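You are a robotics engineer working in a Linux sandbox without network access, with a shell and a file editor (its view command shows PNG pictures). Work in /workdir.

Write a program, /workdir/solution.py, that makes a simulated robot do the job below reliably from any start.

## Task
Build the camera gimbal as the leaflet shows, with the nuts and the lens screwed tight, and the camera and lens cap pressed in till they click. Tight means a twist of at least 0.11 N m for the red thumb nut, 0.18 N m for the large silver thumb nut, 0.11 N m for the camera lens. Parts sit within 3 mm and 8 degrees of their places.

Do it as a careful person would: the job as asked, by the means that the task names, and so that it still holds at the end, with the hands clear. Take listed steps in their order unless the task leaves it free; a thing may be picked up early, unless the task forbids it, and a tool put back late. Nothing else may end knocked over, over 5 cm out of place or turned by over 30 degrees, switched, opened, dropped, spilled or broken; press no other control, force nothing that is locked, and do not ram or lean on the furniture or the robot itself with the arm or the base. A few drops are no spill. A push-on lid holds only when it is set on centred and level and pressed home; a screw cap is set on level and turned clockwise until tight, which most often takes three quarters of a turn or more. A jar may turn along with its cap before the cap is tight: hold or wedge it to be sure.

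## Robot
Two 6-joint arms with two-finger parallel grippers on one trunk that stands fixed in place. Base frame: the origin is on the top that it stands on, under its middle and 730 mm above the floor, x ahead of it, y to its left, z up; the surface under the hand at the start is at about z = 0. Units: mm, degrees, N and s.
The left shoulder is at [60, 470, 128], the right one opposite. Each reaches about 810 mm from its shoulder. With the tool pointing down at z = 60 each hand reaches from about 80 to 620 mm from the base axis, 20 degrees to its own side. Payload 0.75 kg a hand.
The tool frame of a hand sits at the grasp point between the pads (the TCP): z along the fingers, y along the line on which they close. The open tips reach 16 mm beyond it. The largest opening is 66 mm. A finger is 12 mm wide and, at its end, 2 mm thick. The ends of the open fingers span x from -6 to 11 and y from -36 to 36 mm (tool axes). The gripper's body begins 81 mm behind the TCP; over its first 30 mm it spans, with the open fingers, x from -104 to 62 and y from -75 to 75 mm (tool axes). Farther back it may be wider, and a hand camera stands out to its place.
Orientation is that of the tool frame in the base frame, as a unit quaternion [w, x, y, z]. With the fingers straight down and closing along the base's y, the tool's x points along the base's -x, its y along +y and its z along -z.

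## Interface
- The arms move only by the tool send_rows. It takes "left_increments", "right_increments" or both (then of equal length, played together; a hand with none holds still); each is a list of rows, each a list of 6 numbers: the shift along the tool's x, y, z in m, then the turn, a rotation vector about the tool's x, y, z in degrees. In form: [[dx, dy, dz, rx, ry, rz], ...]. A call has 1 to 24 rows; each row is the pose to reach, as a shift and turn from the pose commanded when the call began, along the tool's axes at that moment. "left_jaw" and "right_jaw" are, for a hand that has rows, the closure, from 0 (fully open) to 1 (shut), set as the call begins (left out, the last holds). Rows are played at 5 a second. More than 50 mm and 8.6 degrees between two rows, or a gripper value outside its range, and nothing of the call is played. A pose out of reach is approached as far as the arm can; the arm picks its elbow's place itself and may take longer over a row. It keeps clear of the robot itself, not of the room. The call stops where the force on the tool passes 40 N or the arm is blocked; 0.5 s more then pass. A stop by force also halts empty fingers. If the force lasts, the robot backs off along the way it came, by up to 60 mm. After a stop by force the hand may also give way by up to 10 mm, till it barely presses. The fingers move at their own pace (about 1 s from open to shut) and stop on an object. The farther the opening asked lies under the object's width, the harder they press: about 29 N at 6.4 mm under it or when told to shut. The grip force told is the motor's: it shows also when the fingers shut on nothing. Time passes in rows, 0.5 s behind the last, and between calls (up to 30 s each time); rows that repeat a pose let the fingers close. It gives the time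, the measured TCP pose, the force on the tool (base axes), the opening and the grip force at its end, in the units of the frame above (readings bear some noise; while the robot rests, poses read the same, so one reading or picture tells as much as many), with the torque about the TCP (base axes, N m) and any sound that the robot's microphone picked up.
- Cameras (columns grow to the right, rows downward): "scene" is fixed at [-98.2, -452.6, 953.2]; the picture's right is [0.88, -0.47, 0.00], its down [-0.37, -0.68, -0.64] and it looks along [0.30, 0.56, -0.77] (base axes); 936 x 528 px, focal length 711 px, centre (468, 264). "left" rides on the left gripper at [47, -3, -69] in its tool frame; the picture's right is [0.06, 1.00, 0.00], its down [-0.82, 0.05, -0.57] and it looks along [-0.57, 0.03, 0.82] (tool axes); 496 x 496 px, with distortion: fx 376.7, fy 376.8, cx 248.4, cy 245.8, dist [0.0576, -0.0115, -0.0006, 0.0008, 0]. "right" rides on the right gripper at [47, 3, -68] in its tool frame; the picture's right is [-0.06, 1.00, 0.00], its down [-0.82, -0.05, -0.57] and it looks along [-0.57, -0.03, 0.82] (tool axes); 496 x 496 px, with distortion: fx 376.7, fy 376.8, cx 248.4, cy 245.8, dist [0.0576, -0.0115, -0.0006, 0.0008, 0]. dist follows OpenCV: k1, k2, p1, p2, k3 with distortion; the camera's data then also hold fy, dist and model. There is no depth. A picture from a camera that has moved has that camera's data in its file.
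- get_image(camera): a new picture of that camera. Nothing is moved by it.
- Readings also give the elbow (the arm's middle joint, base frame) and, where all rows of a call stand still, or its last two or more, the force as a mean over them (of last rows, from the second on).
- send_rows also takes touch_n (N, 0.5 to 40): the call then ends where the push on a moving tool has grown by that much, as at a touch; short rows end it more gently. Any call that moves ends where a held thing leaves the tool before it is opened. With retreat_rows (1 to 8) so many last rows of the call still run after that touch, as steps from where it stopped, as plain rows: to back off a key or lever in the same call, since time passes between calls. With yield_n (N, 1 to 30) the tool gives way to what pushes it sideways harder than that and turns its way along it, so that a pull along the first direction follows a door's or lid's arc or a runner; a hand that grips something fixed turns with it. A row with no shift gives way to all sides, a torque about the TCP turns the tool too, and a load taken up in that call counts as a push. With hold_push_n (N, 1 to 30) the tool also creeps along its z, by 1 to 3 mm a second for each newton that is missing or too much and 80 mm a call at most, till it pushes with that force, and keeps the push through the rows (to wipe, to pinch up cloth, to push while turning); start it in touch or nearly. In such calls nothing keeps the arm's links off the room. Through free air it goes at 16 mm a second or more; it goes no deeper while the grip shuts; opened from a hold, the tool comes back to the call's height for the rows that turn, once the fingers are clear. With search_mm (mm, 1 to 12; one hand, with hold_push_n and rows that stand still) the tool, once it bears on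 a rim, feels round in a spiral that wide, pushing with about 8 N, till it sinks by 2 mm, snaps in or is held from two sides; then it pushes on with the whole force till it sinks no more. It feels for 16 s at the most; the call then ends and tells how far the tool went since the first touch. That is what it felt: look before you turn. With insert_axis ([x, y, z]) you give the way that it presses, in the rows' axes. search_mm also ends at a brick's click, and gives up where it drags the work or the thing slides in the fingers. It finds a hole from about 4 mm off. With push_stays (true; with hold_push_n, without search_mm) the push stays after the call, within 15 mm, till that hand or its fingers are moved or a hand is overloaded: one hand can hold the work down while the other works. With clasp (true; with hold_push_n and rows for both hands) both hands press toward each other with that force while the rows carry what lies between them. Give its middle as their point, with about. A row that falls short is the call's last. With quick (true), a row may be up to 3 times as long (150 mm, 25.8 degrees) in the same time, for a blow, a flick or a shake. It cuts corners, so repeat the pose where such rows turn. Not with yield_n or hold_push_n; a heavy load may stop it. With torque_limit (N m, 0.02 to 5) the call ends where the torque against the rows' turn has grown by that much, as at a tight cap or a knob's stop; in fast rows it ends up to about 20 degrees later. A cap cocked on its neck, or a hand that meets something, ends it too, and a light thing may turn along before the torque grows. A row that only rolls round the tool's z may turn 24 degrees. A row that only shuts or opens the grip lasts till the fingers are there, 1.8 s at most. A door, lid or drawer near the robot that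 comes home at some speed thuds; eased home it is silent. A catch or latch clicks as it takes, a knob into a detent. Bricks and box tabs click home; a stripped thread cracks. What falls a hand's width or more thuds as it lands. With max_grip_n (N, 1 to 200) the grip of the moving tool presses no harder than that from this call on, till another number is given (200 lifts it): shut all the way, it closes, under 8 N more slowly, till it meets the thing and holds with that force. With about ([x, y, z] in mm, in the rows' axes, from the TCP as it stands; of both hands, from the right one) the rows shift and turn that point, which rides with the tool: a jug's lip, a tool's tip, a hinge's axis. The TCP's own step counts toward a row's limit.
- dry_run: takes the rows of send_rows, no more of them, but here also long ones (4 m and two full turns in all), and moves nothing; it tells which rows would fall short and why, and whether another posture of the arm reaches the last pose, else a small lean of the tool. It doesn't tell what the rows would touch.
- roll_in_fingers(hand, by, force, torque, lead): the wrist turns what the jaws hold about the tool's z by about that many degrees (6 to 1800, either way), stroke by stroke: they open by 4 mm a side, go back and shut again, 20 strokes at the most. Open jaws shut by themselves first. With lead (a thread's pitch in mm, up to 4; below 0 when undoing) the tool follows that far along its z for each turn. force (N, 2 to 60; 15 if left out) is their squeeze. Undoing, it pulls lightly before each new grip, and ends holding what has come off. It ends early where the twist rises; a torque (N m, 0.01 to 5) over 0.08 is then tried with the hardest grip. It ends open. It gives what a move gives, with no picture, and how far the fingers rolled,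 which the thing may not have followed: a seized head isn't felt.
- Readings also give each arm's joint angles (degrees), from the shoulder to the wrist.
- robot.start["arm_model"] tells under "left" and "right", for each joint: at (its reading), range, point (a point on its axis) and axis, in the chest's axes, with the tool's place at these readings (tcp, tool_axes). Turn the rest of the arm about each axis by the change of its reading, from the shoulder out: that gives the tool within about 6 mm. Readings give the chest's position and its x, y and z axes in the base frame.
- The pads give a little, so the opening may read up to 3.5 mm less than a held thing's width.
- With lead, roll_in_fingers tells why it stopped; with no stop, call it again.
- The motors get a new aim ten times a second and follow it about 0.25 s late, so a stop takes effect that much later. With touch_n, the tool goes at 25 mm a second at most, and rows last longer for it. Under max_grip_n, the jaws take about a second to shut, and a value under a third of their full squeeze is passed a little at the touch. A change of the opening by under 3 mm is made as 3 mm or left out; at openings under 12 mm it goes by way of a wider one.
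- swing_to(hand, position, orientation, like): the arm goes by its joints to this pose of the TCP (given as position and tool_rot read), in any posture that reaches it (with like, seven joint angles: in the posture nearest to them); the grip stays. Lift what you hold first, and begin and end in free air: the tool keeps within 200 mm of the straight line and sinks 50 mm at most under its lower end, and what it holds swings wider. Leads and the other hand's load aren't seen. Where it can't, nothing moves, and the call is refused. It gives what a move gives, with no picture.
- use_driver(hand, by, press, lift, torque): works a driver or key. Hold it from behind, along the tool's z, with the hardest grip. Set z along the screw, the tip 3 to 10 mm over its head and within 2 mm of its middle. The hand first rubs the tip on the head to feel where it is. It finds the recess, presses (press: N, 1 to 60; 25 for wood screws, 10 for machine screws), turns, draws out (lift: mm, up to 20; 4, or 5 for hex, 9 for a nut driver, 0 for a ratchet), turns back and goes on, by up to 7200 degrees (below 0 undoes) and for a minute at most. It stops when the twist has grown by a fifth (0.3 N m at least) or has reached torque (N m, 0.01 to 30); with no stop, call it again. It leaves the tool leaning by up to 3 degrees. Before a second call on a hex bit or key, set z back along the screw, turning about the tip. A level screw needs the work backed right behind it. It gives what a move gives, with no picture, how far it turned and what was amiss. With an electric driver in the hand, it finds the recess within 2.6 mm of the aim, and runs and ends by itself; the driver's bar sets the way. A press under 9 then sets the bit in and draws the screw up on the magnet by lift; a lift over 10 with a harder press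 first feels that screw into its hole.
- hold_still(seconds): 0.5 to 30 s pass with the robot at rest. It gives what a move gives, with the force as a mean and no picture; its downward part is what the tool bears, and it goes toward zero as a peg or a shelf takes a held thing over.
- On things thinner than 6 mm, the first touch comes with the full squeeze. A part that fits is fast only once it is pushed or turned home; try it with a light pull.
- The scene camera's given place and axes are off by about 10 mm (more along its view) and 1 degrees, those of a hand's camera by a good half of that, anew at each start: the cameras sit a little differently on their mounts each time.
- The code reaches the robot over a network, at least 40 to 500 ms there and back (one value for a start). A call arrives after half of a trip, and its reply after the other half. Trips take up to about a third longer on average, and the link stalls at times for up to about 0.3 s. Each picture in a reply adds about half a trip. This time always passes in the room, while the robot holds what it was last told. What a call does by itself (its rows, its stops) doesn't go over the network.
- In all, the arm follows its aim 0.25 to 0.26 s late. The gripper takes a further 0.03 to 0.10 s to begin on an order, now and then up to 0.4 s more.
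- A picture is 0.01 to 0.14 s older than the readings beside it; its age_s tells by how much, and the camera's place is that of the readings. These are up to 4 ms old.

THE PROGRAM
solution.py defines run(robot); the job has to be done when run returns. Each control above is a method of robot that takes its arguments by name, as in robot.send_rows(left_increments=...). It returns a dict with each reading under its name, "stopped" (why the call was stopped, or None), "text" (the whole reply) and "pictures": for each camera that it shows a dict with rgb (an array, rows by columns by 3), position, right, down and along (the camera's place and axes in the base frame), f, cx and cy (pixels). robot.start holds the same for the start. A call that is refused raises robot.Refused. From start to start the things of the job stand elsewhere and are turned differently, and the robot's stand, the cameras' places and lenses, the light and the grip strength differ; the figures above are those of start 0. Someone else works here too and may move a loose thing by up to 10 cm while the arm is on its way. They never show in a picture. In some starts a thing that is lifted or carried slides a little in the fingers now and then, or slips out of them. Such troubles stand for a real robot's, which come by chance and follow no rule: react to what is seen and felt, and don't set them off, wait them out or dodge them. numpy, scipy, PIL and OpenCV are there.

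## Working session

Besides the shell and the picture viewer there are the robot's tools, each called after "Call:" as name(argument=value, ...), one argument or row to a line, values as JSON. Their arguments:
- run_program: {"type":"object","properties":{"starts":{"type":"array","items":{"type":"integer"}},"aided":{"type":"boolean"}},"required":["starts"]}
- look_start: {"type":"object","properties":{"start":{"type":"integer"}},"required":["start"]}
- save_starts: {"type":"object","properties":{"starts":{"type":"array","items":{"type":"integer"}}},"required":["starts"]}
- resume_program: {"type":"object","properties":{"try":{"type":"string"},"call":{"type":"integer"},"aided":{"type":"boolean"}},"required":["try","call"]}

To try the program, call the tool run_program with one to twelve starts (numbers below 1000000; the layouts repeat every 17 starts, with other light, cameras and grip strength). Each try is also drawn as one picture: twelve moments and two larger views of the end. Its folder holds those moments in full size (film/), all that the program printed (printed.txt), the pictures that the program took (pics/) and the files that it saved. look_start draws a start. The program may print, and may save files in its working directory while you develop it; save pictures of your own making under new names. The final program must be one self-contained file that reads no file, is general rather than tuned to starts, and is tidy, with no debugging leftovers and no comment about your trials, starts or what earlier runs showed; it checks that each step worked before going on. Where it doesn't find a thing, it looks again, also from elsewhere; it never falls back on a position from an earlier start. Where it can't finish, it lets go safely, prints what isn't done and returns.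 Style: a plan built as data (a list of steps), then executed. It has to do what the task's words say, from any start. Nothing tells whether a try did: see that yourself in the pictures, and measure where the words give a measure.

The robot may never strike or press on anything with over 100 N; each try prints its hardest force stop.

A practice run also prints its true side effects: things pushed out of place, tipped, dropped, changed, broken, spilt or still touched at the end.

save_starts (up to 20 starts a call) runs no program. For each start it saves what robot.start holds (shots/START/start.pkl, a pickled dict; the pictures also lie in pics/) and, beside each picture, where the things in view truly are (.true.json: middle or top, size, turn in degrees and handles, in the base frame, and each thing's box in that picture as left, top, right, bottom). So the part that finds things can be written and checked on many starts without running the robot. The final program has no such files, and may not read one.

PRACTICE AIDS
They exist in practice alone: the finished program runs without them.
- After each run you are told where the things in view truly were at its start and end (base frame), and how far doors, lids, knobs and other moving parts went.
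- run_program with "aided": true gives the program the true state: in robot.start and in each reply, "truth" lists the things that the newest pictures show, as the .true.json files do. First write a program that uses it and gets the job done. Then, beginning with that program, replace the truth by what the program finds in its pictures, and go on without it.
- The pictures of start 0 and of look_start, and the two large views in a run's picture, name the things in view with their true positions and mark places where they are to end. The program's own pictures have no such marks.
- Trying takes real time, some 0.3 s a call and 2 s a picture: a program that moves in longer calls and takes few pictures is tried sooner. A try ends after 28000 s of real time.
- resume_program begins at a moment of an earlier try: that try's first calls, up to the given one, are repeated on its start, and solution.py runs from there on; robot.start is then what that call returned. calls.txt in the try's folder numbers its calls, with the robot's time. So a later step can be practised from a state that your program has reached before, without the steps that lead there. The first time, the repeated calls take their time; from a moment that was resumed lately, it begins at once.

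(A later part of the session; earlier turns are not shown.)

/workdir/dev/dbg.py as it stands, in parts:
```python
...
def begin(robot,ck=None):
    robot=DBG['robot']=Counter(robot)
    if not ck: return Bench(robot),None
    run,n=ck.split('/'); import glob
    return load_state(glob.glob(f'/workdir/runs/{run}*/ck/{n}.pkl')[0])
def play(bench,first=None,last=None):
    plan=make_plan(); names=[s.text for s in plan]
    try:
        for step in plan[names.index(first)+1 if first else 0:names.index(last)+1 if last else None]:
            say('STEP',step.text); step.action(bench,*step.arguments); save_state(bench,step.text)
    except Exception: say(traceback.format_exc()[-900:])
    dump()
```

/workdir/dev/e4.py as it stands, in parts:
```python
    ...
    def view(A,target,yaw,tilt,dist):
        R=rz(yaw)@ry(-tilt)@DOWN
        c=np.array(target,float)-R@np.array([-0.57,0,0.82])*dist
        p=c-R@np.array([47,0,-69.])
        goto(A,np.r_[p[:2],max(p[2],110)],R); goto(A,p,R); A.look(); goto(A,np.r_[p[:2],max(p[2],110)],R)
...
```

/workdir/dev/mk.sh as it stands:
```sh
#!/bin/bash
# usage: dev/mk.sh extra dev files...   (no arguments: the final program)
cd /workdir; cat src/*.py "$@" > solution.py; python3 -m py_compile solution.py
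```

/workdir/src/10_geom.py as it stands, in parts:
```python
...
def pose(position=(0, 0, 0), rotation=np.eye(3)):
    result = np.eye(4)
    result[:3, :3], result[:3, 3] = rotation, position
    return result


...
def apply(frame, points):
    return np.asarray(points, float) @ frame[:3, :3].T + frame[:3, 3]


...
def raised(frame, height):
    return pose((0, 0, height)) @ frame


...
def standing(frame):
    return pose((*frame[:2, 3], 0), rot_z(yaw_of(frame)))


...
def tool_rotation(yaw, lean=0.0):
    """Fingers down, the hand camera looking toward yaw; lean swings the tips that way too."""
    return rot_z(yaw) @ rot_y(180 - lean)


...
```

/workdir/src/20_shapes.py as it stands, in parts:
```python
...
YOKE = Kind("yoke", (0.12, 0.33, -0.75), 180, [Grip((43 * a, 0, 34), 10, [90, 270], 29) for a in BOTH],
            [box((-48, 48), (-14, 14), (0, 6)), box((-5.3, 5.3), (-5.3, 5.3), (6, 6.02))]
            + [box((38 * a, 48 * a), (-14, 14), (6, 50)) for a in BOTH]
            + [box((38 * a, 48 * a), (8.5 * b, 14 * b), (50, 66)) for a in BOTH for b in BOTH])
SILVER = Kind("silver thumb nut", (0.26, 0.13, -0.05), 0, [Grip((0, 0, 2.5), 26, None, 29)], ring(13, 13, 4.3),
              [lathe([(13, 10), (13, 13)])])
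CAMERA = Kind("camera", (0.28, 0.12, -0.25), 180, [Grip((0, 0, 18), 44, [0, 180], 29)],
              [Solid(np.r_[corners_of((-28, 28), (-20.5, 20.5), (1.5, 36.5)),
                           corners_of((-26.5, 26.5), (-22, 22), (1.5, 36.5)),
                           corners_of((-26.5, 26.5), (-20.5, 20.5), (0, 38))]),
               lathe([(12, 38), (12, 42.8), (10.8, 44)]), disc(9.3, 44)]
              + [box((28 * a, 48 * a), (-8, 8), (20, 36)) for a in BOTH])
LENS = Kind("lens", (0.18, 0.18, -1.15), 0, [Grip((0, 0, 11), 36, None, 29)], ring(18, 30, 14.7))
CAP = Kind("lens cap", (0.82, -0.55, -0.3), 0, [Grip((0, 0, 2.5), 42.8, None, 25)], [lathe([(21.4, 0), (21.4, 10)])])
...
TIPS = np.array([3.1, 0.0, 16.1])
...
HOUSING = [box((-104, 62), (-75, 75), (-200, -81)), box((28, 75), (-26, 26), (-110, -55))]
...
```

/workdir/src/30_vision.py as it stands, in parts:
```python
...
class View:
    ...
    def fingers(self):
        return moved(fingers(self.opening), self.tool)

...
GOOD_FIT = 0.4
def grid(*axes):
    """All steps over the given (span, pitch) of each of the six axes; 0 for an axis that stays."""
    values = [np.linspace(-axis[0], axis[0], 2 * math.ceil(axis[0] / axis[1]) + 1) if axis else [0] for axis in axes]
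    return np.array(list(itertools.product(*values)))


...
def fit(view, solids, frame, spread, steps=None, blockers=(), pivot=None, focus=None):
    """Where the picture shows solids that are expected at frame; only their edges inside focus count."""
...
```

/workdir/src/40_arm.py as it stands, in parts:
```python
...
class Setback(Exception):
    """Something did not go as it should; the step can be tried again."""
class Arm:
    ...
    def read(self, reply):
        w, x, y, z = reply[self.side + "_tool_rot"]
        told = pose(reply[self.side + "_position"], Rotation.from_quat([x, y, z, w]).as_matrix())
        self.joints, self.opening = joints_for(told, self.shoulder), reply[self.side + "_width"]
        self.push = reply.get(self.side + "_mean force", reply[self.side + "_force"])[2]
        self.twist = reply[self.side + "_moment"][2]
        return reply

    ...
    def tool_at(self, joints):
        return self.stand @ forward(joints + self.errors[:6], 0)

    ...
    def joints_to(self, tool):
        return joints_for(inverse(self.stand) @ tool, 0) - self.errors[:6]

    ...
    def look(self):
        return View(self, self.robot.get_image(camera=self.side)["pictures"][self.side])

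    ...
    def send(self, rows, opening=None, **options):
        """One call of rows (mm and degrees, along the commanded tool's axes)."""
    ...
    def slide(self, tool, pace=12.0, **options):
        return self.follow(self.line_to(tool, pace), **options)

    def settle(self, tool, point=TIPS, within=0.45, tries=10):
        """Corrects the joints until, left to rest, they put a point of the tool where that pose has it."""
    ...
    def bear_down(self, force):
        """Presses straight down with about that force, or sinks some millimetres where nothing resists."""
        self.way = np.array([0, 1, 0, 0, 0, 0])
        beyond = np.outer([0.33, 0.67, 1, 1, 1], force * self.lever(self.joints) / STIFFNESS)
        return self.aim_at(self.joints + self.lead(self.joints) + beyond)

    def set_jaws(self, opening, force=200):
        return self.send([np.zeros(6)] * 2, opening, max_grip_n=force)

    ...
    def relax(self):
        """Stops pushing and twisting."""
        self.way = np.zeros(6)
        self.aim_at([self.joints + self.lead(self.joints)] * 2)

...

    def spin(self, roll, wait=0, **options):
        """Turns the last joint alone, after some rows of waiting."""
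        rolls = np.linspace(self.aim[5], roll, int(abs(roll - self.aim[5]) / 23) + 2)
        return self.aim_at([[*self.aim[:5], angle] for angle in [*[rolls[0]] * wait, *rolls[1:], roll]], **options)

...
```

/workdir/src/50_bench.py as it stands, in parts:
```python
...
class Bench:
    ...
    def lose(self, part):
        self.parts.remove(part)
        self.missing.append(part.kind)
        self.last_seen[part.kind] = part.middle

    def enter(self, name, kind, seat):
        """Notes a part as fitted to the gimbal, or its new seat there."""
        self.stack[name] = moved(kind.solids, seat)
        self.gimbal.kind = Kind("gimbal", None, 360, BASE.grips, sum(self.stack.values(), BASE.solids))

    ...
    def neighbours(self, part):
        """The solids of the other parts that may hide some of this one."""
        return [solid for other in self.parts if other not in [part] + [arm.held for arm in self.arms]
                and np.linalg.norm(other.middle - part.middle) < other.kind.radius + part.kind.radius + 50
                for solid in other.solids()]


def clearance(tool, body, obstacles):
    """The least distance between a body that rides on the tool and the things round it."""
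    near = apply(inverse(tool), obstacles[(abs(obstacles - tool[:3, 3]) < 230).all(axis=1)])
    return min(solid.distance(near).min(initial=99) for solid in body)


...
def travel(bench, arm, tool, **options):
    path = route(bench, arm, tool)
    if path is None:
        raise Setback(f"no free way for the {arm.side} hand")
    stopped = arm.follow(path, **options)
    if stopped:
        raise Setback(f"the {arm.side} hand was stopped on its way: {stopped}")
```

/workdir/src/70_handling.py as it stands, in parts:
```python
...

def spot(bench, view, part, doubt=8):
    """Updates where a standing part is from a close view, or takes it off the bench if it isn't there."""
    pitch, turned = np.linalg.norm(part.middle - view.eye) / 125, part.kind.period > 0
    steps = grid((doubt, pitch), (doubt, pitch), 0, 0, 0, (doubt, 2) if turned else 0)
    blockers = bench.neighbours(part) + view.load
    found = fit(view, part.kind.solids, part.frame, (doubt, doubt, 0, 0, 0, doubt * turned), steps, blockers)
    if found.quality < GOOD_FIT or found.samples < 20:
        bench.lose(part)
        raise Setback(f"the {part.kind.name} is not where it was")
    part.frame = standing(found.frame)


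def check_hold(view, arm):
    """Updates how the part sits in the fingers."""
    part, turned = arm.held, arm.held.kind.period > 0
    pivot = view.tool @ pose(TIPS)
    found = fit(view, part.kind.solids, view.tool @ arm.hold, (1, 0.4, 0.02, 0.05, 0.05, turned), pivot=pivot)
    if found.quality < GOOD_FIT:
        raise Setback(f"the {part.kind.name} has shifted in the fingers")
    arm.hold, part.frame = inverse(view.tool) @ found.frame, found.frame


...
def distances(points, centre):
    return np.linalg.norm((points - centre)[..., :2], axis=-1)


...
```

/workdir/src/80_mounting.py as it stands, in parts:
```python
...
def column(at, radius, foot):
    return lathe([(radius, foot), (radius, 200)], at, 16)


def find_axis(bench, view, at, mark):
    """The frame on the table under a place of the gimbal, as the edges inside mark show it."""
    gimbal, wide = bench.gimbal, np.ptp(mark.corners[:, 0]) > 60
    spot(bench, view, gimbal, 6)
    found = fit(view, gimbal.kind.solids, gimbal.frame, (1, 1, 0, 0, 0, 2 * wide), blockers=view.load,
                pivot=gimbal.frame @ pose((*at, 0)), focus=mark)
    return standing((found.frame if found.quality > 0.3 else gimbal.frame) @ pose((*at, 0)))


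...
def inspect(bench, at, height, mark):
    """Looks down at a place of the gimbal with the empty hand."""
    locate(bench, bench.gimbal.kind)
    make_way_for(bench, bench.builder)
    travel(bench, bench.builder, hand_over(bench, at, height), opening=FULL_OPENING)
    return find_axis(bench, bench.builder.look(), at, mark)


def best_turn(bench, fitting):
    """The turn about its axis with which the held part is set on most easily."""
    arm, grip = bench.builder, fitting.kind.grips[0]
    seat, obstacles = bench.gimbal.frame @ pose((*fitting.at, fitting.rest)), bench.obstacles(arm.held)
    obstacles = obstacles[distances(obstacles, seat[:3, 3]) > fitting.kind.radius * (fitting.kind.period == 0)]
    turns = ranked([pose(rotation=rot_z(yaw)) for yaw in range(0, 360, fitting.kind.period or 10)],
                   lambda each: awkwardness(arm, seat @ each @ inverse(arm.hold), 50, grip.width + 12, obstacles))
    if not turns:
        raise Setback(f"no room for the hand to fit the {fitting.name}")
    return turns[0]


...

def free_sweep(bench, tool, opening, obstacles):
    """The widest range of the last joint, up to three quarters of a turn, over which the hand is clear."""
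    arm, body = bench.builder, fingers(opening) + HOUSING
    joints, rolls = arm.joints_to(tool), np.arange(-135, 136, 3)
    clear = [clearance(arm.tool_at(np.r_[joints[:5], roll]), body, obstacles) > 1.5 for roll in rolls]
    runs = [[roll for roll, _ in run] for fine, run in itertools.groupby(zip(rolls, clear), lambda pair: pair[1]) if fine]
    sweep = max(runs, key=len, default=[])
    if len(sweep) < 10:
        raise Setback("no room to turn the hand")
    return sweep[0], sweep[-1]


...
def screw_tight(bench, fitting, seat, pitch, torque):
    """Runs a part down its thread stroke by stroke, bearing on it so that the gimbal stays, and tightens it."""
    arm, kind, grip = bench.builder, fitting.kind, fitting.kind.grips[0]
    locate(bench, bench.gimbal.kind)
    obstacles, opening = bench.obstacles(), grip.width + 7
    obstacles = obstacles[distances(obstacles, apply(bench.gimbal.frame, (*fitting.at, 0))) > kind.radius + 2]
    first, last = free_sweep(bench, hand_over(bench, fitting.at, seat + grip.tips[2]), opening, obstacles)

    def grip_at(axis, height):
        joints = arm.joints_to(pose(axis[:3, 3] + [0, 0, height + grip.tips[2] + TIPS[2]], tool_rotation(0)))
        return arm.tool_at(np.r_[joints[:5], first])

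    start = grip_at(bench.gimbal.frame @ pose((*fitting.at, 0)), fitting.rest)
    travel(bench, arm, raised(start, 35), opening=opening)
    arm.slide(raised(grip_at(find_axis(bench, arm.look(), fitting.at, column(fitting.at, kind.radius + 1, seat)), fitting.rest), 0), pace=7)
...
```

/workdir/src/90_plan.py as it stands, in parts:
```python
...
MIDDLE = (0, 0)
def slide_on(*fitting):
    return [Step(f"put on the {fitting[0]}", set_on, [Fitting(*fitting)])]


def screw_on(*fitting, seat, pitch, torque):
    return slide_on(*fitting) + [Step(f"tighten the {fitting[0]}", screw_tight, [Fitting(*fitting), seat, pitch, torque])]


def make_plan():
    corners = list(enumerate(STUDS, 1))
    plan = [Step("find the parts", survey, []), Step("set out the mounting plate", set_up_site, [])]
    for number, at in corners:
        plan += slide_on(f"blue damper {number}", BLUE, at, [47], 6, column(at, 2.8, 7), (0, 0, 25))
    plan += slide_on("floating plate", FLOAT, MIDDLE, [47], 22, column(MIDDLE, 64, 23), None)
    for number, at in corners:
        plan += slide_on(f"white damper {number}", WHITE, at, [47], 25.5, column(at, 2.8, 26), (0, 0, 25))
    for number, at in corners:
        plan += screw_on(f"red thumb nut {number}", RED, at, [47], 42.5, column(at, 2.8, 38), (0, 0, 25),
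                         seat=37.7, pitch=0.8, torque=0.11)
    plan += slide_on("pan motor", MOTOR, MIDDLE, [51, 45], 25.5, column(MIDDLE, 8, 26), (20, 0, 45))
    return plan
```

```bash
cd /workdir; python3 - <<'E'
import re
p='src/80_mounting.py'; s=open(p).read()
s=s.replace('''def best_turn(bench, fitting):
    """The turn about its axis with which the held part is set on most easily."""
    arm, grip = bench.builder, fitting.kind.grips[0]
    seat, obstacles = bench.gimbal.frame @ pose((*fitting.at, fitting.rest)), bench.obstacles(arm.held)
    obstacles = obstacles[distances(obstacles, seat[:3, 3]) > fitting.kind.radius * (fitting.kind.period == 0)]
''','''def surroundings(bench, fitting, level):
    """What stands round a part on the gimbal, above a level."""
    obstacles, axis = bench.obstacles(bench.builder.held), apply(bench.gimbal.frame, (*fitting.at, 0))
    return obstacles[(distances(obstacles, axis) > fitting.kind.grips[0].width / 2 + 2) & (obstacles[:, 2] > level + 1)]


def best_turn(bench, fitting):
    """The turn about its axis with which the held part is set on most easily."""
    arm, grip = bench.builder, fitting.kind.grips[0]
    seat, obstacles = bench.gimbal.frame @ pose((*fitting.at, fitting.rest)), surroundings(bench, fitting, fitting.rest)
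''')
s=s.replace('''    obstacles, opening = bench.obstacles(), grip.width + 7
    obstacles = obstacles[distances(obstacles, apply(bench.gimbal.frame, (*fitting.at, 0))) > kind.radius + 2]
''','''    obstacles, opening = surroundings(bench, fitting, seat), grip.width + 7
''')
open(p,'w').write(s)
p='src/90_plan.py'; s=open(p).read()
s=s.replace('''    return plan''','''    plan += slide_on("yoke", YOKE, MIDDLE, [62, 51], 45, column(MIDDLE, 22, 26), (20, 0, 45))
    return plan''')
open(p,'w').write(s)
E
cat > dev/e.py <<'E'
def run(robot):
    bench,done=begin(robot,'033/164'); play(bench,done,'put on the white damper 4')
E
dev/mk.sh dev/dbg.py dev/e.py
```

```text
(no output)
```

Call:
resume_program(
  try="033_start0",
  call=164,
  aided=true,
)

```text
start 0: the program ran to its end; ended at 770 s after 276 calls; force stops 0; side effects: none; picture: runs/034_start0/film.png
truly, at the start (base frame, mm): gimbal mounting plate middle [267.0, 248.0, 24.0], turned 96.0 degrees; tall blue damper middle [299.0, 5.0, 8.0], turned 125.0 degrees; short white damper middle [357.0, 322.0, 6.0], turned 93.0 degrees; tall blue damper middle [224.0, -6.0, 8.0], turned -95.0 degrees; short white damper middle [136.0, 360.0, 6.0], turned -109.0 degrees; tall blue damper middle [351.0, -31.0, 8.0], turned 71.0 degrees; short white damper middle [375.0, 134.0, 6.0], turned 172.0 degrees; tall blue damper middle [431.0, 83.0, 8.0], turned 125.0 degrees; short white damper middle [343.0, 415.0, 6.0], turned 126.0 degrees; floating plate middle [462.0, 280.0, 20.0], turned -90.0 degrees; pan motor middle [479.0, 11.0, 10.0], turned -144.0 degrees; gimbal yoke middle [360.0, -121.0, 33.0], turned 138.0 degrees; red thumb nut middle [300.0, 379.0, 6.0], turned 64.0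 degrees; red thumb nut middle [400.0, 28.0, 6.0], turned -59.0 degrees; red thumb nut middle [405.0, -35.0, 6.0], turned 101.0 degrees; red thumb nut middle [468.0, 411.0, 6.0], turned -3.0 degrees
truly, at the end (base frame, mm): gimbal mounting plate middle [219.0, 165.0, 24.0], turned 82.0 degrees; short white damper middle [190.0, 215.0, 32.0], turned 55.0 degrees; short white damper middle [248.0, 115.0, 32.0], turned -119.0 degrees; tall blue damper middle [248.0, 115.0, 14.0], turned 82.0 degrees; short white damper middle [177.0, 125.0, 32.0], turned 153.0 degrees; tall blue damper middle [177.0, 125.0, 14.0], turned 114.0 degrees; floating plate middle [219.0, 165.0, 42.0], turned 82.0 degrees; pan motor middle [479.0, 11.0, 10.0], turned -144.0 degrees; gimbal yoke middle [360.0, -121.0, 33.0], turned 138.0 degrees; red thumb nut middle [300.0, 379.0, 6.0], turned 64.0 degrees; red thumb nut middle [400.0, 28.0, 6.0], turned -59.0 degrees; red thumb nut middle [405.0, -35.0, 6.0], turned 101.0 degrees; red thumb nut middle [468.0, 411.0, 6.0], turned -3.0 degrees; large silver thumb nut middle [63.0, -73.0, 7.0], turned -72.0 degrees; survey camera middle [462.0, -90.0, 22.0], turned -94.0 degrees; camera lens middle [228.0, -116.0, 15.0], turned -75.0 degrees
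```

```bash
cd /workdir; cut -c1-190 runs/034_start0/log.txt
```

```text
[164 288s] STEP put on the blue damper 1
[168 292s]   fit spot q 0.89 n 101 at [300.21   3.96   0.  ] moved [ 0.02 -0.48  0.  ] [0. 0. 0.]
[171 297s]   settle 1 [0.13 0.7  0.17]
[173 301s]  picked blue damper by left lean 0 at [300.   4.] tcp [301.06   4.53  48.81] tilt 0.4 q6 1 w 16.1 Fz -2.0 Mz 0.01 part [300.98   4.89  29.23]
[176 305s]   fit check_hold q 0.75 n 80 at [187.42 216.02  72.87] moved [-0.18  0.31 -0.  ] [ 0. -0. -0.]
[176 305s]   fit spot q 0.74 n 248 at [217.67 161.84  -0.  ] moved [ 1.59 -2.28 -0.  ] [0.  0.  1.2]
[176 305s]   fit find_axis q 0.78 n 41 at [188.3  211.78  -0.  ] moved [ 0.18 -0.46 -0.  ] [ 0. -0. -0.]
[180 313s]   settle 3 [-0.05  0.35  0.11]
[181 315s]   dip 4.1 went 3.1 tcp [188.97 211.5   65.58] tilt 0.1 q6 -2 w 16.1 Fz 3.2 Mz 0.01 part [188.63 212.07  46.  ]
[182 316s]   dip 2.2 went 1.7 tcp [188.98 211.61  63.87] tilt 0.4 q6 -2 w 16.1 Fz 0.6 Mz 0.02 part [188.61 212.28  44.3 ]
[183 322s]   wiggle tcp [189.79 212.    62.49] tilt 0.5 q6 -2 w 16.1 Fz 0.4 Mz -0.04 part [189.46 212.74  42.91]
[184 324s]   dip 2.2 went 2.1 tcp [189.3  212.52  60.38] tilt 0.9 q6 -2 w 16.1 Fz 0.4 Mz 0.02 part [188.88 213.35  40.81]
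[188 332s]   feel_down True 3 tcp [188.65 212.34  25.13] tilt 0.3 q6 -2 w 17.1 Fz 9.76 Mz -0.02 part [188.38 212.97   5.56]
[191 336s]   fit spot q 0.64 n 304 at [217.44 163.53  -0.  ] moved [-0.23  1.68 -0.  ] [ 0.   0.  -0.3]
[191 336s] CHECKPOINT put on the blue damper 1 cpu 2
[191 336s] STEP put on the blue damper 2
[195 341s]   fit spot q 0.94 n 103 at [224.81  -7.88   0.  ] moved [ 0.88 -0.4   0.  ] [ 0. -0. -0.]
[199 349s]   settle 2 [ 0.65 -0.45  0.2 ]
[201 352s]  picked blue damper by left lean 0 at [225.  -8.] tcp [225.48  -7.85  47.23] tilt 0.4 q6 1 w 16.4 Fz -2.1 Mz 0.02 part [225.41  -7.43  28.42]
[204 356s]   fit check_hold q 0.72 n 82 at [258.77 205.76  72.75] moved [ 0.13 -0.17 -0.  ] [0. 0. 0.]
[204 356s]   fit spot q 0.60 n 114 at [219.93 160.95  -0.  ] moved [ 2.49 -2.58 -0.  ] [-0.   0.   2.4]
[204 356s]   fit find_axis q 0.71 n 44 at [260.27 203.34  -0.  ] moved [ 0.02  0.12 -0.  ] [ 0. -0. -0.]
[212 371s]   settle 7 [0.34 0.59 0.02]
[213 373s]   dip 4.0 went 2.8 tcp [260.98 203.65  65.03] tilt 0.5 q6 -6 w 16.1 Fz 4.7 Mz 0.03 part [260.92 203.86  46.22]
[214 375s]   dip 2.2 went 0.4 tcp [260.88 203.26  64.63] tilt 0.5 q6 -6 w 16.1 Fz 7.5 Mz -0.02 part [260.79 203.48  45.81]
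[215 380s]   wiggle tcp [262.28 203.45  61.63] tilt 0.6 q6 -5 w 16.4 Fz 0.6 Mz -0.01 part [262.2  203.72  42.82]
[216 382s]   dip 2.2 went 1.8 tcp [261.98 203.46  59.82] tilt 0.8 q6 -5 w 16.1 Fz 1.2 Mz 0.04 part [261.85 203.79  41.01]
[220 390s]   feel_down True 3 tcp [261.36 203.26  24.28] tilt 0.3 q6 -6 w 17.1 Fz 8.96 Mz 0.01 part [261.34 203.39   5.46]
[223 394s]   fit spot q 0.62 n 172 at [219.31 163.03   0.  ] moved [-0.62  2.09  0.  ] [-0.   0.  -1.9]
[223 394s] CHECKPOINT put on the blue damper 2 cpu 3
[223 394s] STEP put on the blue damper 3
[227 400s]   fit spot q 0.92 n 102 at [432.84  81.73   0.  ] moved [-0.06 -0.25  0.  ] [0. 0. 0.]
[233 411s]   settle 4 [ 1.01 -0.18  0.15]
[235 415s]  picked blue damper by left lean 0 at [433.  82.] tcp [432.22  82.61  47.66] tilt 0.1 q6 16 w 16.1 Fz -2.0 Mz -0.03 part [432.22  82.59  29.3 ]
[238 418s]   fit check_hold q 0.75 n 80 at [177.48 123.7   72.31] moved [-0.48  1.02  0.  ] [ 0. -0. -0.]
[238 418s]   fit spot q 0.74 n 173 at [219.86 162.98  -0.  ] moved [ 0.55 -0.06 -0.  ] [ 0.   0.  -0.1]
[238 418s]   fit find_axis q 0.83 n 46 at [177.9  122.59  -0.  ] moved [-0.18  0.44 -0.  ] [-0. -0.  0.]
[240 423s]   settle 1 [-0.13 -0.06  0.48]
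[241 424s]   dip 4.5 went 4.2 tcp [178.02 121.34  63.62] tilt 0.6 q6 -1 w 16.1 Fz 1.3 Mz -0.02 part [177.56 122.51  45.27]
[242 426s]   dip 2.2 went 2.6 tcp [178.43 121.15  61.01] tilt 0.9 q6 -1 w 16.1 Fz 1.2 Mz 0.0 part [177.95 122.42  42.68]
[245 432s]   feel_down True 2 tcp [178.16 121.37  24.08] tilt 0.2 q6 -2 w 17.1 Fz 8.75 Mz -0.02 part [177.75 122.38   5.73]
[248 437s]   fit spot q 0.70 n 203 at [220.01 163.07  -0.  ] moved [ 0.15  0.1  -0.  ] [ 0. -0. -0.]
[248 437s] CHECKPOINT put on the blue damper 3 cpu 4
[248 437s] STEP put on the blue damper 4
[252 443s]   fit spot q 0.94 n 102 at [352.19 -32.55   0.  ] moved [ 0.18 -0.66  0.  ] [ 0. -0.  0.]
[256 451s]   settle 2 [ 0.06 -0.78 -0.91]
[258 454s]  picked blue damper by left lean 0 at [352. -33.] tcp [352.69 -34.61  54.71] tilt 0.5 q6 16 w 16.1 Fz -1.2 Mz 0.04 part [352.57 -33.85  34.3 ]
[261 459s]   fit check_hold q 0.79 n 82 at [249.94 111.47  71.15] moved [ 0.5  -1.05  0.  ] [0. 0. 0.]
[261 459s]   fit spot q 0.78 n 185 at [219.39 163.14  -0.  ] moved [-0.62  0.07 -0.  ] [ 0.  -0.   0.4]
[261 459s]   fit find_axis q 0.80 n 46 at [249.1  113.12  -0.  ] moved [-0.21  0.14 -0.  ] [-0. -0. -0.]
[272 480s]   settle 10 [ 0.71 -0.85  0.33]
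[273 481s]   dip 4.3 went 3.5 tcp [249.69 112.79  66.23] tilt 0.1 q6 1 w 16.1 Fz 1.1 Mz -0.02 part [249.76 112.6   45.83]
[274 483s]   dip 2.2 went 1.0 tcp [249.5  112.89  65.22] tilt 0.2 q6 1 w 16.1 Fz 0.6 Mz 0.0 part [249.53 112.73  44.82]
[275 489s]   wiggle tcp [250.49 111.98  64.43] tilt 0.1 q6 1 w 16.1 Fz 2.2 Mz 0.0 part [250.59 111.77  44.03]
[276 491s]   dip 2.2 went 0.2 tcp [250.38 111.79  64.22] tilt 0.1 q6 2 w 16.1 Fz 1.4 Mz 0.01 part [250.46 111.55  43.82]
[281 500s]   feel_down True 4 tcp [249.62 111.99  25.88] tilt 0.6 q6 2 w 17.1 Fz 2.71 Mz 0.04 part [249.72 111.57   5.48]
[284 504s]   fit spot q 0.72 n 244 at [219.52 163.55  -0.  ] moved [ 0.13  0.41 -0.  ] [ 0.  -0.  -0.2]
[284 504s] CHECKPOINT put on the blue damper 4 cpu 5
[284 504s] STEP put on the floating plate
[287 506s]   fit spot q 0.75 n 510 at [219.87 163.23  -0.  ] moved [ 0.35 -0.33 -0.  ] [ 0.   0.  -0.2]
[287 506s]   fit find_axis q 0.55 n 83 at [219.75 163.04  -0.  ] moved [-0.12 -0.18 -0.  ] [0.  0.  0.1]
[291 513s]   fit spot q 0.69 n 278 at [462.98 278.95   0.  ] moved [-0.82  0.77  0.  ] [0.  0.  0.1]
[294 519s]   settle 1 [-0.38  0.68 -0.92]
[296 522s]  picked floating plate by left lean 0 at [463. 279.] tcp [459.21 279.75  56.59] tilt 0.5 q6 155 w 13.6 Fz -2.8 Mz 0.02 part [462.62 279.89  29.4 ]
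[300 530s]   fit check_hold q 0.62 n 213 at [220.6  164.16  71.64] moved [0.28 0.13 0.02] [ 0. -0.  0.]
[305 540s]   settle 4 [ 0.09  0.52 -0.98]
[306 541s]   dip 3.0 went 4.0 tcp [223.78 162.88  71.17] tilt 0.2 q6 -54 w 13.6 Fz -1.7 Mz -0.03 part [220.48 163.55  44.02]
[307 543s]   dip 2.2 went 3.7 tcp [223.59 163.5   67.47] tilt 0.7 q6 -54 w 13.6 Fz 0.1 Mz -0.01 part [220.2  164.39  40.33]
[309 546s]   feel_down True 1 tcp [223.23 163.33  48.94] tilt 0.1 q6 -54 w 13.6 Fz 13.17 Mz -0.02 part [219.91 163.93  21.79]
[312 551s]   fit spot q 0.65 n 315 at [220.29 163.95   0.  ] moved [0.42 0.72 0.  ] [-0.  -0.   0.2]
[312 551s] CHECKPOINT put on the floating plate cpu 6
[312 551s] STEP put on the white damper 1
[316 556s]   fit spot q 0.83 n 97 at [358.54 320.56   0.  ] moved [0.21 0.2  0.  ] [-0. -0.  0.]
[319 561s]   settle 1 [-0.19 -0.29  0.48]
[321 565s]  picked white damper by left lean 0 at [359. 321.] tcp [358.29 320.73  48.31] tilt 0.2 q6 1 w 16.4 Fz -2.5 Mz 0.01 part [358.08 320.84  29.14]
[324 568s]   fit check_hold q 0.68 n 79 at [192.22 214.9   71.47] moved [-0.01  0.02  0.  ] [-0. -0.  0.]
[324 568s]   fit spot q 0.57 n 453 at [220.25 163.56   0.  ] moved [-0.04 -0.39  0.  ] [-0.  -0.  -0.1]
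[324 568s]   fit find_axis q 0.55 n 26 at [190.   214.13  -0.  ] moved [-0.58  0.25 -0.  ] [ 0. -0. -0.]
[327 575s]   settle 2 [ 0.07 -0.18 -0.36]
[328 576s]   dip 3.6 went 3.4 tcp [190.4  213.7   64.41] tilt 0.5 q6 2 w 16.4 Fz 0.5 Mz 0.0 part [190.35 214.04  45.24]
[329 578s]   dip 2.2 went 1.1 tcp [190.41 213.71  63.3 ] tilt 0.8 q6 2 w 16.4 Fz 1.4 Mz 0.01 part [190.31 214.12  44.13]
[330 584s]   wiggle tcp [190.81 214.12  61.3 ] tilt 1.0 q6 3 w 16.4 Fz 0.8 Mz 0.0 part [190.67 214.61  42.13]
[331 586s]   dip 2.2 went 2.7 tcp [190.92 214.64  58.59] tilt 1.5 q6 3 w 17.5 Fz 0.9 Mz 0.01 part [190.7  215.27  39.43]
[333 589s]   feel_down True 1 tcp [190.35 214.43  45.08] tilt 0.5 q6 2 w 17.5 Fz 6.16 Mz -0.01 part [190.28 214.76  25.91]
[336 594s]   fit spot q 0.56 n 504 at [219.91 164.43  -0.  ] moved [-0.34  0.86 -0.  ] [ 0.   0.  -0.5]
[336 594s] CHECKPOINT put on the white damper 1 cpu 8
[336 594s] STEP put on the white damper 2
[340 599s]   fit spot q 0.82 n 98 at [345.37 414.14   0.  ] moved [ 0.31 -0.48  0.  ] [-0. -0. -0.]
[344 606s]   settle 2 [ 0.64  0.53 -0.83]
[346 610s]  picked white damper by left lean 0 at [345. 414.] tcp [348.06 414.8   46.52] tilt 0.2 q6 1 w 16.1 Fz -1.9 Mz -0.01 part [346.63 415.12  28.64]
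[349 614s]   fit check_hold q 0.67 n 80 at [260.95 206.21  71.38] moved [-0.19  0.13 -0.  ] [-0. -0.  0.]
[349 614s]   fit spot q 0.57 n 248 at [219.22 164.79   0.  ] moved [-0.69  0.37  0.  ] [-0.  -0.  -0.2]
[349 614s]   fit find_axis q 0.60 n 27 at [261.5  205.07   0.  ] moved [ 0.04 -0.08  0.  ] [ 0. -0. -0.]
[351 618s]   settle 1 [ 0.02 -0.08  0.35]
[352 620s]   dip 4.3 went 3.5 tcp [262.95 202.86  63.72] tilt 0.2 q6 -2 w 16.1 Fz 2.4 Mz 0.02 part [261.81 204.1   45.84]
[353 622s]   dip 2.2 went 1.8 tcp [262.76 203.26  61.92] tilt 0.1 q6 -2 w 16.1 Fz 1.5 Mz -0.03 part [261.59 204.6   44.05]
[354 628s]   wiggle tcp [263.75 203.15  60.63] tilt 0.3 q6 -2 w 16.1 Fz 0.7 Mz -0.03 part [262.64 204.51  42.76]
[355 629s]   dip 2.2 went 1.4 tcp [263.86 203.05  59.23] tilt 0.3 q6 -2 w 16.1 Fz 1.8 Mz -0.05 part [262.73 204.46  41.36]
[359 636s]   feel_down True 3 tcp [263.48 202.94  43.41] tilt 0.8 q6 -2 w 17.1 Fz 8.93 Mz 0.01 part [262.49 204.07  25.52]
[362 641s]   fit spot q 0.55 n 312 at [220.05 164.69  -0.  ] moved [ 0.83 -0.11 -0.  ] [-0.  -0.  -0.6]
[362 641s] CHECKPOINT put on the white damper 2 cpu 9
[362 641s] STEP put on the white damper 3
[366 645s]   fit spot q 0.86 n 97 at [376.58 133.51   0.  ] moved [0.42 0.19 0.  ] [-0. -0. -0.]
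[369 650s]   settle 1 [ 0.46  0.38 -0.89]
[371 654s]  picked white damper by left lean 0 at [377. 134.] tcp [377.84 134.05  46.53] tilt 0.3 q6 1 w 16.1 Fz -2.3 Mz 0.02 part [377.23 134.73  28.63]
[374 657s]   fit check_hold q 0.71 n 80 at [176.52 126.1   73.65] moved [-0.03 -0.16 -0.  ] [ 0. -0. -0.]
[374 657s]   fit spot q 0.60 n 294 at [220.5  164.51   0.  ] moved [ 0.45 -0.18  0.  ] [-0.  -0.   0.4]
[374 657s]   fit find_axis q 0.56 n 26 at [177.48 124.5   -0.  ] moved [-0.6   0.15 -0.  ] [ 0. -0. -0.]
[381 670s]   settle 6 [0.05 0.18 0.43]
[382 672s]   dip 4.4 went 3.5 tcp [178.43 123.94  63.83] tilt 0.3 q6 -4 w 16.1 Fz 1.7 Mz -0.01 part [178.05 124.63  45.93]
[383 674s]   dip 2.2 went 2.0 tcp [178.13 123.66  61.82] tilt 0.5 q6 -4 w 16.1 Fz 1.8 Mz 0.0 part [177.69 124.39  43.92]
[387 681s]   feel_down True 3 tcp [178.4  123.83  42.9 ] tilt 0.3 q6 -4 w 17.1 Fz 7.55 Mz -0.03 part [178.   124.48  25.  ]
[390 686s]   fit spot q 0.64 n 328 at [220.61 164.86   0.  ] moved [0.11 0.35 0.  ] [-0.  -0.   0.2]
[390 686s] CHECKPOINT put on the white damper 3 cpu 10
[390 686s] STEP put on the white damper 4
[394 690s]   fit spot q 0.78 n 97 at [137.37 359.47   0.  ] moved [0.23 0.07 0.  ] [ 0.  0. -0.]
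[401 703s]   settle 5 [ 0.8  -0.24 -0.07]
[403 706s]  picked white damper by left lean -15 at [137. 359.] tcp [141.65 357.16  48.59] tilt 14.4 q6 1 w 16.8 Fz -3.6 Mz 0.02 part [138.64 361.48  29.77]
[408 715s]   feel_down True 2 tcp [305.36 303.37  18.72] tilt 14.5 q6 1 w 16.8 Fz 7.08 Mz 0.04 part [301.03 306.43  -0.08]
[411 720s]   fit spot q 0.83 n 97 at [301.1  306.55   0.  ] moved [0.07 0.11 0.  ] [ 0. -0. -0.]
[411 720s]  put down [300. 306.]
[415 722s]   fit spot q 0.84 n 98 at [301.02 306.62   0.  ] moved [-0.08  0.07  0.  ] [-0. -0. -0.]
[420 732s]   settle 3 [ 0.71 -0.42 -0.49]
[422 735s]  picked white damper by left lean 0 at [301. 307.] tcp [304.55 305.89  47.66] tilt 0.1 q6 1 w 16.4 Fz -2.7 Mz 0.04 part [303.23 306.8   29.35]
[425 739s]   fit check_hold q 0.73 n 81 at [248.88 114.92  72.13] moved [ 0.14 -0.52 -0.  ] [ 0. -0. -0.]
[425 739s]   fit spot q 0.75 n 157 at [220.16 164.05  -0.  ] moved [-0.45 -0.81 -0.  ] [ 0.  -0.  -0.2]
[425 739s]   fit find_axis q 0.56 n 25 at [248.56 113.64  -0.  ] moved [-0.36  0.43 -0.  ] [-0. -0.  0.]
[430 748s]   settle 4 [ 0.43 -0.07  0.4 ]
[431 750s]   dip 4.4 went 3.1 tcp [250.08 112.9   64.61] tilt 0.3 q6 2 w 16.4 Fz 1.7 Mz -0.01 part [249.42 113.75  46.3 ]
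[432 752s]   dip 2.2 went 0.2 tcp [249.98 112.7   64.41] tilt 0.3 q6 2 w 16.4 Fz 3.2 Mz -0.01 part [249.32 113.56  46.1 ]
[433 758s]   wiggle tcp [250.3  113.31  62.02] tilt 0.5 q6 2 w 16.4 Fz -0.9 Mz 0.02 part [249.63 114.35  43.72]
[434 760s]   dip 2.2 went 1.7 tcp [250.6  112.92  60.32] tilt 0.5 q6 2 w 16.4 Fz 0.6 Mz 0.0 part [249.93 113.95  42.02]
[437 765s]   feel_down True 2 tcp [249.77 112.85  43.9 ] tilt 0.1 q6 1 w 17.5 Fz 8.27 Mz 0.0 part [249.14 113.76  25.59]
[440 770s]   fit spot q 0.70 n 208 at [220.84 164.53  -0.  ] moved [ 0.68  0.48 -0.  ] [ 0.  -0.   0.3]
[440 770s] CHECKPOINT put on the white damper 4 cpu 13
```

```bash
cd /workdir; tail -2 runs/034_start0/calls.txt | cut -c1-150; cat > dev/go.sh <<'E'
#!/bin/bash
# usage: dev/go.sh CK|- LAST|-   : dev build that plays from a checkpoint to a step
cd /workdir
ck=None; [ "$1" != "-" ] && ck="'$1'"
last=None; [ -n "$2" ] && [ "$2" != "-" ] && last="'$2'"
cat > dev/e.py <<F
def run(robot):
    bench,done=begin(robot,$ck); play(bench,done,$last)
F
dev/mk.sh dev/dbg.py dev/e.py
E
chmod +x dev/go.sh; dev/go.sh 034/440 -
```

```text
439 769.5 s send_rows
440 769.8 s get_image
```

Call:
resume_program(
  try="034_start0",
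  call=440,
  aided=true,
)

```text
start 0: the program ran to its end; ended at 949 s after 94 calls; force stops 0; side effects: none; picture: runs/035_start0/film.png
truly, at the start (base frame, mm): gimbal mounting plate middle [267.0, 248.0, 24.0], turned 96.0 degrees; tall blue damper middle [299.0, 5.0, 8.0], turned 125.0 degrees; short white damper middle [357.0, 322.0, 6.0], turned 93.0 degrees; tall blue damper middle [224.0, -6.0, 8.0], turned -95.0 degrees; short white damper middle [136.0, 360.0, 6.0], turned -109.0 degrees; tall blue damper middle [351.0, -31.0, 8.0], turned 71.0 degrees; short white damper middle [375.0, 134.0, 6.0], turned 172.0 degrees; tall blue damper middle [431.0, 83.0, 8.0], turned 125.0 degrees; short white damper middle [343.0, 415.0, 6.0], turned 126.0 degrees; floating plate middle [462.0, 280.0, 20.0], turned -90.0 degrees; pan motor middle [479.0, 11.0, 10.0], turned -144.0 degrees; gimbal yoke middle [360.0, -121.0, 33.0], turned 138.0 degrees; red thumb nut middle [300.0, 379.0, 6.0], turned 64.0 degrees; red thumb nut middle [400.0, 28.0, 6.0], turned -59.0 degrees; red thumb nut middle [405.0, -35.0, 6.0], turned 101.0 degrees; red thumb nut middle [468.0, 411.0, 6.0], turned -3.0 degrees
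truly, at the end (base frame, mm): gimbal mounting plate middle [230.0, 170.0, 24.0], turned 90.0 degrees; short white damper middle [194.0, 216.0, 32.0], turned 63.0 degrees; short white damper middle [265.0, 124.0, 32.0], turned -111.0 degrees; tall blue damper middle [265.0, 124.0, 14.0], turned 90.0 degrees; short white damper middle [194.0, 125.0, 32.0], turned 161.0 degrees; tall blue damper middle [194.0, 125.0, 14.0], turned 122.0 degrees; short white damper middle [266.0, 216.0, 32.0], turned 101.0 degrees; floating plate middle [230.0, 170.0, 42.0], turned 90.0 degrees; pan motor middle [479.0, 11.0, 10.0], turned -144.0 degrees; gimbal yoke middle [360.0, -121.0, 33.0], turned 138.0 degrees; red thumb nut middle [194.0, 216.0, 44.0], turned 4.0 degrees; red thumb nut middle [400.0, 28.0, 6.0], turned -59.0 degrees; red thumb nut middle [405.0, -35.0, 6.0], turned 101.0 degrees; red thumb nut middle [468.0, 411.0, 6.0], turned -3.0 degrees; large silver thumb nut middle [63.0, -73.0, 7.0], turned -72.0 degrees; survey camera middle [462.0, -90.0, 22.0], turned -94.0 degrees
```

```bash
cd /workdir; cut -c1-190 runs/035_start0/log.txt
```

```text
[440 770s] STEP put on the red thumb nut 1
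[444 774s]   fit spot q 0.83 n 87 at [301.24 378.4   -0.  ] moved [ 0.42  0.   -0.  ] [0. 0. 0.]
[447 780s]   settle 1 [0.36 0.05 0.55]
[449 783s]  picked red thumb nut by left lean 0 at [301. 378.] tcp [303.03 377.99  48.4 ] tilt 0.1 q6 1 w 18.9 Fz -2.6 Mz 0.02 part [301.89 378.42  29.15]
[452 787s]   fit check_hold q 0.63 n 67 at [192.15 216.28  72.19] moved [ 0.29 -0.11 -0.  ] [ 0.  0. -0.]
[452 787s]   fit spot q 0.60 n 501 at [220.98 164.15  -0.  ] moved [ 0.14 -0.38 -0.  ] [-0.  -0.   0.2]
[452 787s]   fit find_axis q 0.00 n 0 at [191.78 214.74   0.  ] moved [0. 0. 0.] [0. 0. 0.]
[456 795s]   settle 3 [-0.42 -0.26  0.97]
[457 796s]   dip 5.0 went 5.9 tcp [192.01 214.53  63.3 ] tilt 0.9 q6 -2 w 18.9 Fz -0.2 Mz 0.02 part [191.58 215.77  44.08]
[458 798s]   dip 2.2 went 1.8 tcp [192.02 214.33  61.5 ] tilt 1.2 q6 -3 w 18.9 Fz 3.9 Mz 0.0 part [191.56 215.67  42.28]
[459 800s]   feel_down True 1 tcp [192.02 214.33  61.4 ] tilt 1.2 q6 -3 w 18.9 Fz 8.47 Mz -0.01 part [191.56 215.67  42.18]
[462 805s]   fit spot q 0.65 n 564 at [220.6  164.49  -0.  ] moved [-0.38  0.34 -0.  ] [-0.   0.  -0.4]
[462 805s] CHECKPOINT put on the red thumb nut 1 cpu 2
[462 805s] STEP tighten the red thumb nut 1
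[465 810s]   fit spot q 0.65 n 363 at [220.33 164.71  -0.  ] moved [-0.28  0.21 -0.  ] [ 0.  -0.   0.3]
[465 810s]   fit find_axis q 0.80 n 88 at [191.2  215.39  -0.  ] moved [-0.03  0.04 -0.  ] [-0.  0.  0.]
[467 813s]   fit spot q 0.67 n 257 at [220.38 165.3    0.  ] moved [0.05 0.59 0.  ] [-0. -0. -0.]
[467 813s]   fit find_axis q 0.79 n 87 at [191.24 215.95  -0.  ] moved [-0.07 -0.02 -0.  ] [-0. -0. -0.]
[468 816s]   settle 1 [ 0.48  0.09 -0.68]
[471 823s]   spin tcp [190.98 215.83  59.51] tilt 0.2 q6 135 w 18.5 Fz 7.7 Mz 0.04
[474 828s]   fit spot q 0.66 n 246 at [220.53 165.3   -0.  ] moved [ 0.15 -0.   -0.  ] [-0.  -0.   0.2]
[474 828s]   fit find_axis q 0.77 n 87 at [191.28 215.65  -0.  ] moved [-0.03 -0.23 -0.  ] [-0. -0. -0.]
[475 831s]   settle 1 [-0.19 -0.22 -0.59]
[478 837s]   spin tcp [191.48 215.84  59.31] tilt 0.2 q6 135 w 18.5 Fz 6.6 Mz 0.07
[481 842s]   fit spot q 0.66 n 246 at [220.51 165.53  -0.  ] moved [-0.02  0.24 -0.  ] [-0. -0. -0.]
[481 842s]   fit find_axis q 0.76 n 87 at [191.33 215.96  -0.  ] moved [-0.01 -0.17 -0.  ] [-0.  0. -0.]
[484 849s]   settle 3 [ 0.74 -0.38  0.51]
[487 855s]   spin tcp [191.98 215.73  59.81] tilt 0.1 q6 135 w 18.5 Fz 7.9 Mz 0.04
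[490 861s]   fit spot q 0.64 n 246 at [221.13 165.27  -0.  ] moved [ 0.62 -0.26 -0.  ] [-0.  -0.  -0.3]
[490 861s]   fit find_axis q 0.74 n 87 at [192.13 215.7   -0.  ] moved [-0.07 -0.32 -0.  ] [-0.  0. -0.]
[492 865s]   settle 2 [0.5  0.49 0.03]
[495 872s]   spin tcp [192.48 215.73  58.71] tilt 0.2 q6 135 w 18.5 Fz 6.0 Mz -0.01
[498 877s]   fit spot q 0.63 n 242 at [221.23 165.14  -0.  ] moved [ 0.1  -0.14 -0.  ] [-0. -0. -0.]
[498 877s]   fit find_axis q 0.69 n 87 at [192.36 215.68  -0.  ] moved [ 0.01 -0.23 -0.  ] [-0.  0. -0.]
[499 880s]   settle 1 [0.34 0.09 0.32]
[502 886s]   spin tcp [192.88 215.63  58.22] tilt 0.3 q6 135 w 18.5 Fz 6.6 Mz 0.05
[505 892s]   fit spot q 0.64 n 245 at [221.81 165.2   -0.  ] moved [ 0.58  0.07 -0.  ] [-0.  -0.  -0.2]
[505 892s]   fit find_axis q 0.69 n 87 at [193.12 215.95  -0.  ] moved [-0.   -0.14 -0.  ] [-0.  0. -0.]
[506 894s]   settle 1 [ 0.47  0.13 -0.28]
[509 901s]   spin tcp [193.28 215.84  57.21] tilt 0.3 q6 135 w 18.5 Fz 7.4 Mz 0.02
[512 906s]   fit spot q 0.63 n 234 at [222.13 164.87  -0.  ] moved [ 0.32 -0.33 -0.  ] [-0.  -0.  -0.2]
[512 906s]   fit find_axis q 0.70 n 87 at [193.59 215.64  -0.  ] moved [-0.06 -0.23 -0.  ] [-0.  0. -0.]
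[513 909s]   settle 1 [ 0.69 -0.    0.72]
[516 916s]   spin tcp [194.57 215.64  57.31] tilt 0.2 q6 135 w 18.5 Fz 7.0 Mz 0.01
[519 921s]   fit spot q 0.61 n 237 at [222.49 164.62  -0.  ] moved [ 0.36 -0.25 -0.  ] [-0.  -0.  -0.4]
[519 921s]   fit find_axis q 0.70 n 87 at [194.28 215.53  -0.  ] moved [-0.12 -0.3  -0.  ] [-0. -0. -0.]
[520 924s]   settle 1 [0.77 0.03 0.01]
[523 930s]   spin tcp [195.16 215.85  56.11] tilt 0.2 q6 135 w 18.5 Fz 7.2 Mz 0.07
[526 936s]   fit spot q 0.62 n 233 at [222.99 164.44  -0.  ] moved [ 0.5  -0.18 -0.  ] [-0.  -0.  -0.4]
[526 936s]   fit find_axis q 0.70 n 87 at [195.2  215.74  -0.  ] moved [-0.07 -0.11 -0.  ] [-0.  0. -0.]
[528 940s]   settle 2 [ 0.37 -0.41  0.11]
[531 945s]   > send_rows {'torque_limit': 0.1} ['stopped in row 3 (left hand): the torque grew by the amount asked; the commanded pose is now the measured one']
[531 945s]   spin tcp [195.06 215.35  56.01] tilt 0.1 q6 -109 w 18.5 Fz 1.2 Mz -0.19
[534 948s]   fit spot q 0.39 n 237 at [226.63 166.52  -0.  ] moved [ 3.64  2.08 -0.  ] [-0.  -0.   4.2]
[534 948s] Traceback (most recent call last):
  File "solution.py", line 1611, in play
    say('STEP',step.text); step.action(bench,*step.arguments); save_state(bench,step.text)
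                           ~~~~~~~~~~~^^^^^^^^^^^^^^^^^^^^^^^
  File "solution.py", line 1472, in screw_tight
    axis = find_axis(bench, arm.look(), fitting.at, column(fitting.at, kind.radius + 1, seat))
  File "solution.py", line 1340, in find_axis
    spot(bench, view, gimbal, 6)
    ~~~~^^^^^^^^^^^^^^^^^^^^^^^^
  File "solution.py", line 1186, in spot
    raise Setback(f"the {part.kind.name} is not where it was")
<run_path>.Setback: the gimbal is not where it was
```

```bash
cd /workdir; python3 - <<'E'
p='src/70_handling.py'; s=open(p).read()
a=s.index('def spot('); b=s.index('def check_hold(')
s=s[:a]+'''def spot(bench, view, part, doubt=8, swing=8, about=(0, 0)):
    """Updates where a standing part is from a close view, or takes it off the bench if it isn't there.

    It may have shifted by doubt, and turned by swing about a point of its own.
    """
    pitch, turned = np.linalg.norm(part.middle - view.eye) / 125, part.kind.period > 0
    steps = grid((doubt, pitch), (doubt, pitch), 0, 0, 0, (swing, 1.5) if turned else 0)
    found = fit(view, part.kind.solids, part.frame, (doubt, doubt, 0, 0, 0, swing * turned), steps,
                bench.neighbours(part) + view.load, part.frame @ pose((*about, 0)))
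    if found.quality < GOOD_FIT or found.samples < 20:
        bench.lose(part)
        raise Setback(f"the {part.kind.name} is not where it was")
    part.frame = standing(found.frame)


'''+s[b:]
open(p,'w').write(s)

p='src/40_arm.py'; s=open(p).read()
s=s.replace('''    def spin(self, roll, wait=0, **options):
        """Turns the last joint alone, after some rows of waiting."""
        rolls = np.linspace(self.aim[5], roll, int(abs(roll - self.aim[5]) / 23) + 2)''','''    def spin(self, roll, pace=23, wait=0, **options):
        """Turns the last joint alone, after some rows of waiting."""
        rolls = np.linspace(self.aim[5], roll, int(abs(roll - self.aim[5]) / pace) + 2)''')
open(p,'w').write(s)

p='src/80_mounting.py'; s=open(p).read()
s=s.replace('''def find_axis(bench, view, at, mark):''','''def find_axis(bench, view, at, mark, swing=6):''')
s=s.replace('''    spot(bench, view, gimbal, 6)
''','''    spot(bench, view, gimbal, 6, swing, at)
''')
a=s.index('def free_sweep(')
s=s[:a]+'''def free_sweep(bench, fitting, tool, opening):
    """The widest range of the last joint, up to three quarters of a turn, over which the hand is clear."""
    arm, body, obstacles = bench.builder, fingers(opening) + HOUSING, surroundings(bench, fitting, tool[2, 3] - TIPS[2] - 4)
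    joints, rolls = arm.joints_to(tool), np.arange(-135, 136, 3)
    clear = [clearance(arm.tool_at(np.r_[joints[:5], roll]), body, obstacles) > 1.5 for roll in rolls]
    runs = [[roll for roll, _ in run] for fine, run in itertools.groupby(zip(rolls, clear), lambda pair: pair[1]) if fine]
    sweep = min(runs, key=lambda run: abs(np.mean(run)) - 10 * len(run), default=[])
    if len(sweep) < 10:
        raise Setback(f"no room to turn the {fitting.name}")
    return arm.tool_at(np.r_[joints[:5], sweep[0]]), sweep[-1]


def wrench(arm, last, torque):
    """Turns on in small steps against the twist; gives the twist that was kept up."""
    twists = [0.0, 0.0]
    while arm.aim[5] < last and len(twists) < 14 and min(twists[-2:]) < torque + 0.08:
        arm.send([[0, 0, 0, 0, 0, 4]] * 2)
        twists.append(arm.twist)
    return np.mean(sorted(twists)[-3:])


def screw_tight(bench, fitting, seat, pitch, torque):
    """Runs a part down its thread stroke by stroke, bearing on it so that the gimbal stays, and tightens it."""
    arm, kind, grip = bench.builder, fitting.kind, fitting.kind.grips[0]
    opening, mark = grip.width + 7, column(fitting.at, kind.radius + 1, seat)

    def stroke_at(axis, height):
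        tool = pose(axis[:3, 3] + [0, 0, height + grip.tips[2] + TIPS[2]], tool_rotation(0))
        return free_sweep(bench, fitting, tool, opening)

    axis = inspect(bench, fitting.at, fitting.rest + 60, mark)
    start, last = stroke_at(axis, fitting.rest)
    travel(bench, arm, raised(start, 30), opening=opening)
    arm.slide(start, pace=7)
    turned, snug = 0.0, False
    while turned < 360 * (fitting.rest - seat) / pitch + 1100:
        height = max(seat, fitting.rest - pitch * turned / 360)
        bench.enter(fitting.name, kind, pose((*fitting.at, height)))
        start, last = stroke_at(find_axis(bench, arm.look(), fitting.at, mark, 30), height)
        arm.settle(start, TIPS * [0, 0, 1], within=0.6)
        arm.set_jaws(0, grip.force)
        arm.bear_down(12)
        first = arm.joints[5]
        if snug:
            twist = wrench(arm, last, torque)
            tight, snug = twist > torque + 0.05, twist > 0.08
        else:
            tight, snug = False, bool(arm.spin(last, pace=13, torque_limit=0.1)["stopped"]) or arm.twist > 0.09
        turned += arm.joints[5] - first
        arm.relax()
        if tight:
            arm.set_jaws(opening + 2)
            arm.slide(raised(arm.tool, 50), pace=9)
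            bench.enter(fitting.name, kind, pose((*fitting.at, seat)))
            return find_axis(bench, arm.look(), fitting.at, mark, 30)
        arm.spin(first, wait=3, opening=opening)
    raise Setback(f"the {fitting.name} turns without getting tight")
'''
open(p,'w').write(s)

p='src/90_plan.py'; s=open(p).read()
s=s.replace('column(at, 2.8, 38), (0, 0, 25)','column(at, 2.8, 38), (0, 0, 38)')
s=s.replace('''    return plan''','''    plan += screw_on("silver thumb nut", SILVER, MIDDLE, [62], 57, column(MIDDLE, 4.5, 52), (0, 0, 55),
                     seat=51, pitch=1.25, torque=0.18)
    plan += slide_on("camera", CAMERA, MIDDLE, [91], 75, column(MIDDLE, 51, 52), None)
    plan += screw_on("lens", LENS, MIDDLE, [119], 117, column(MIDDLE, 13, 112), (20, 0, 45), seat=113, pitch=1, torque=0.11)
    plan += slide_on("lens cap", CAP, MIDDLE, [143], 137, column(MIDDLE, 19, 114), (20, 0, 45))
    return plan''')
open(p,'w').write(s)
E
dev/go.sh 034/440 'put on the yoke'
```

```text
(no output)
```

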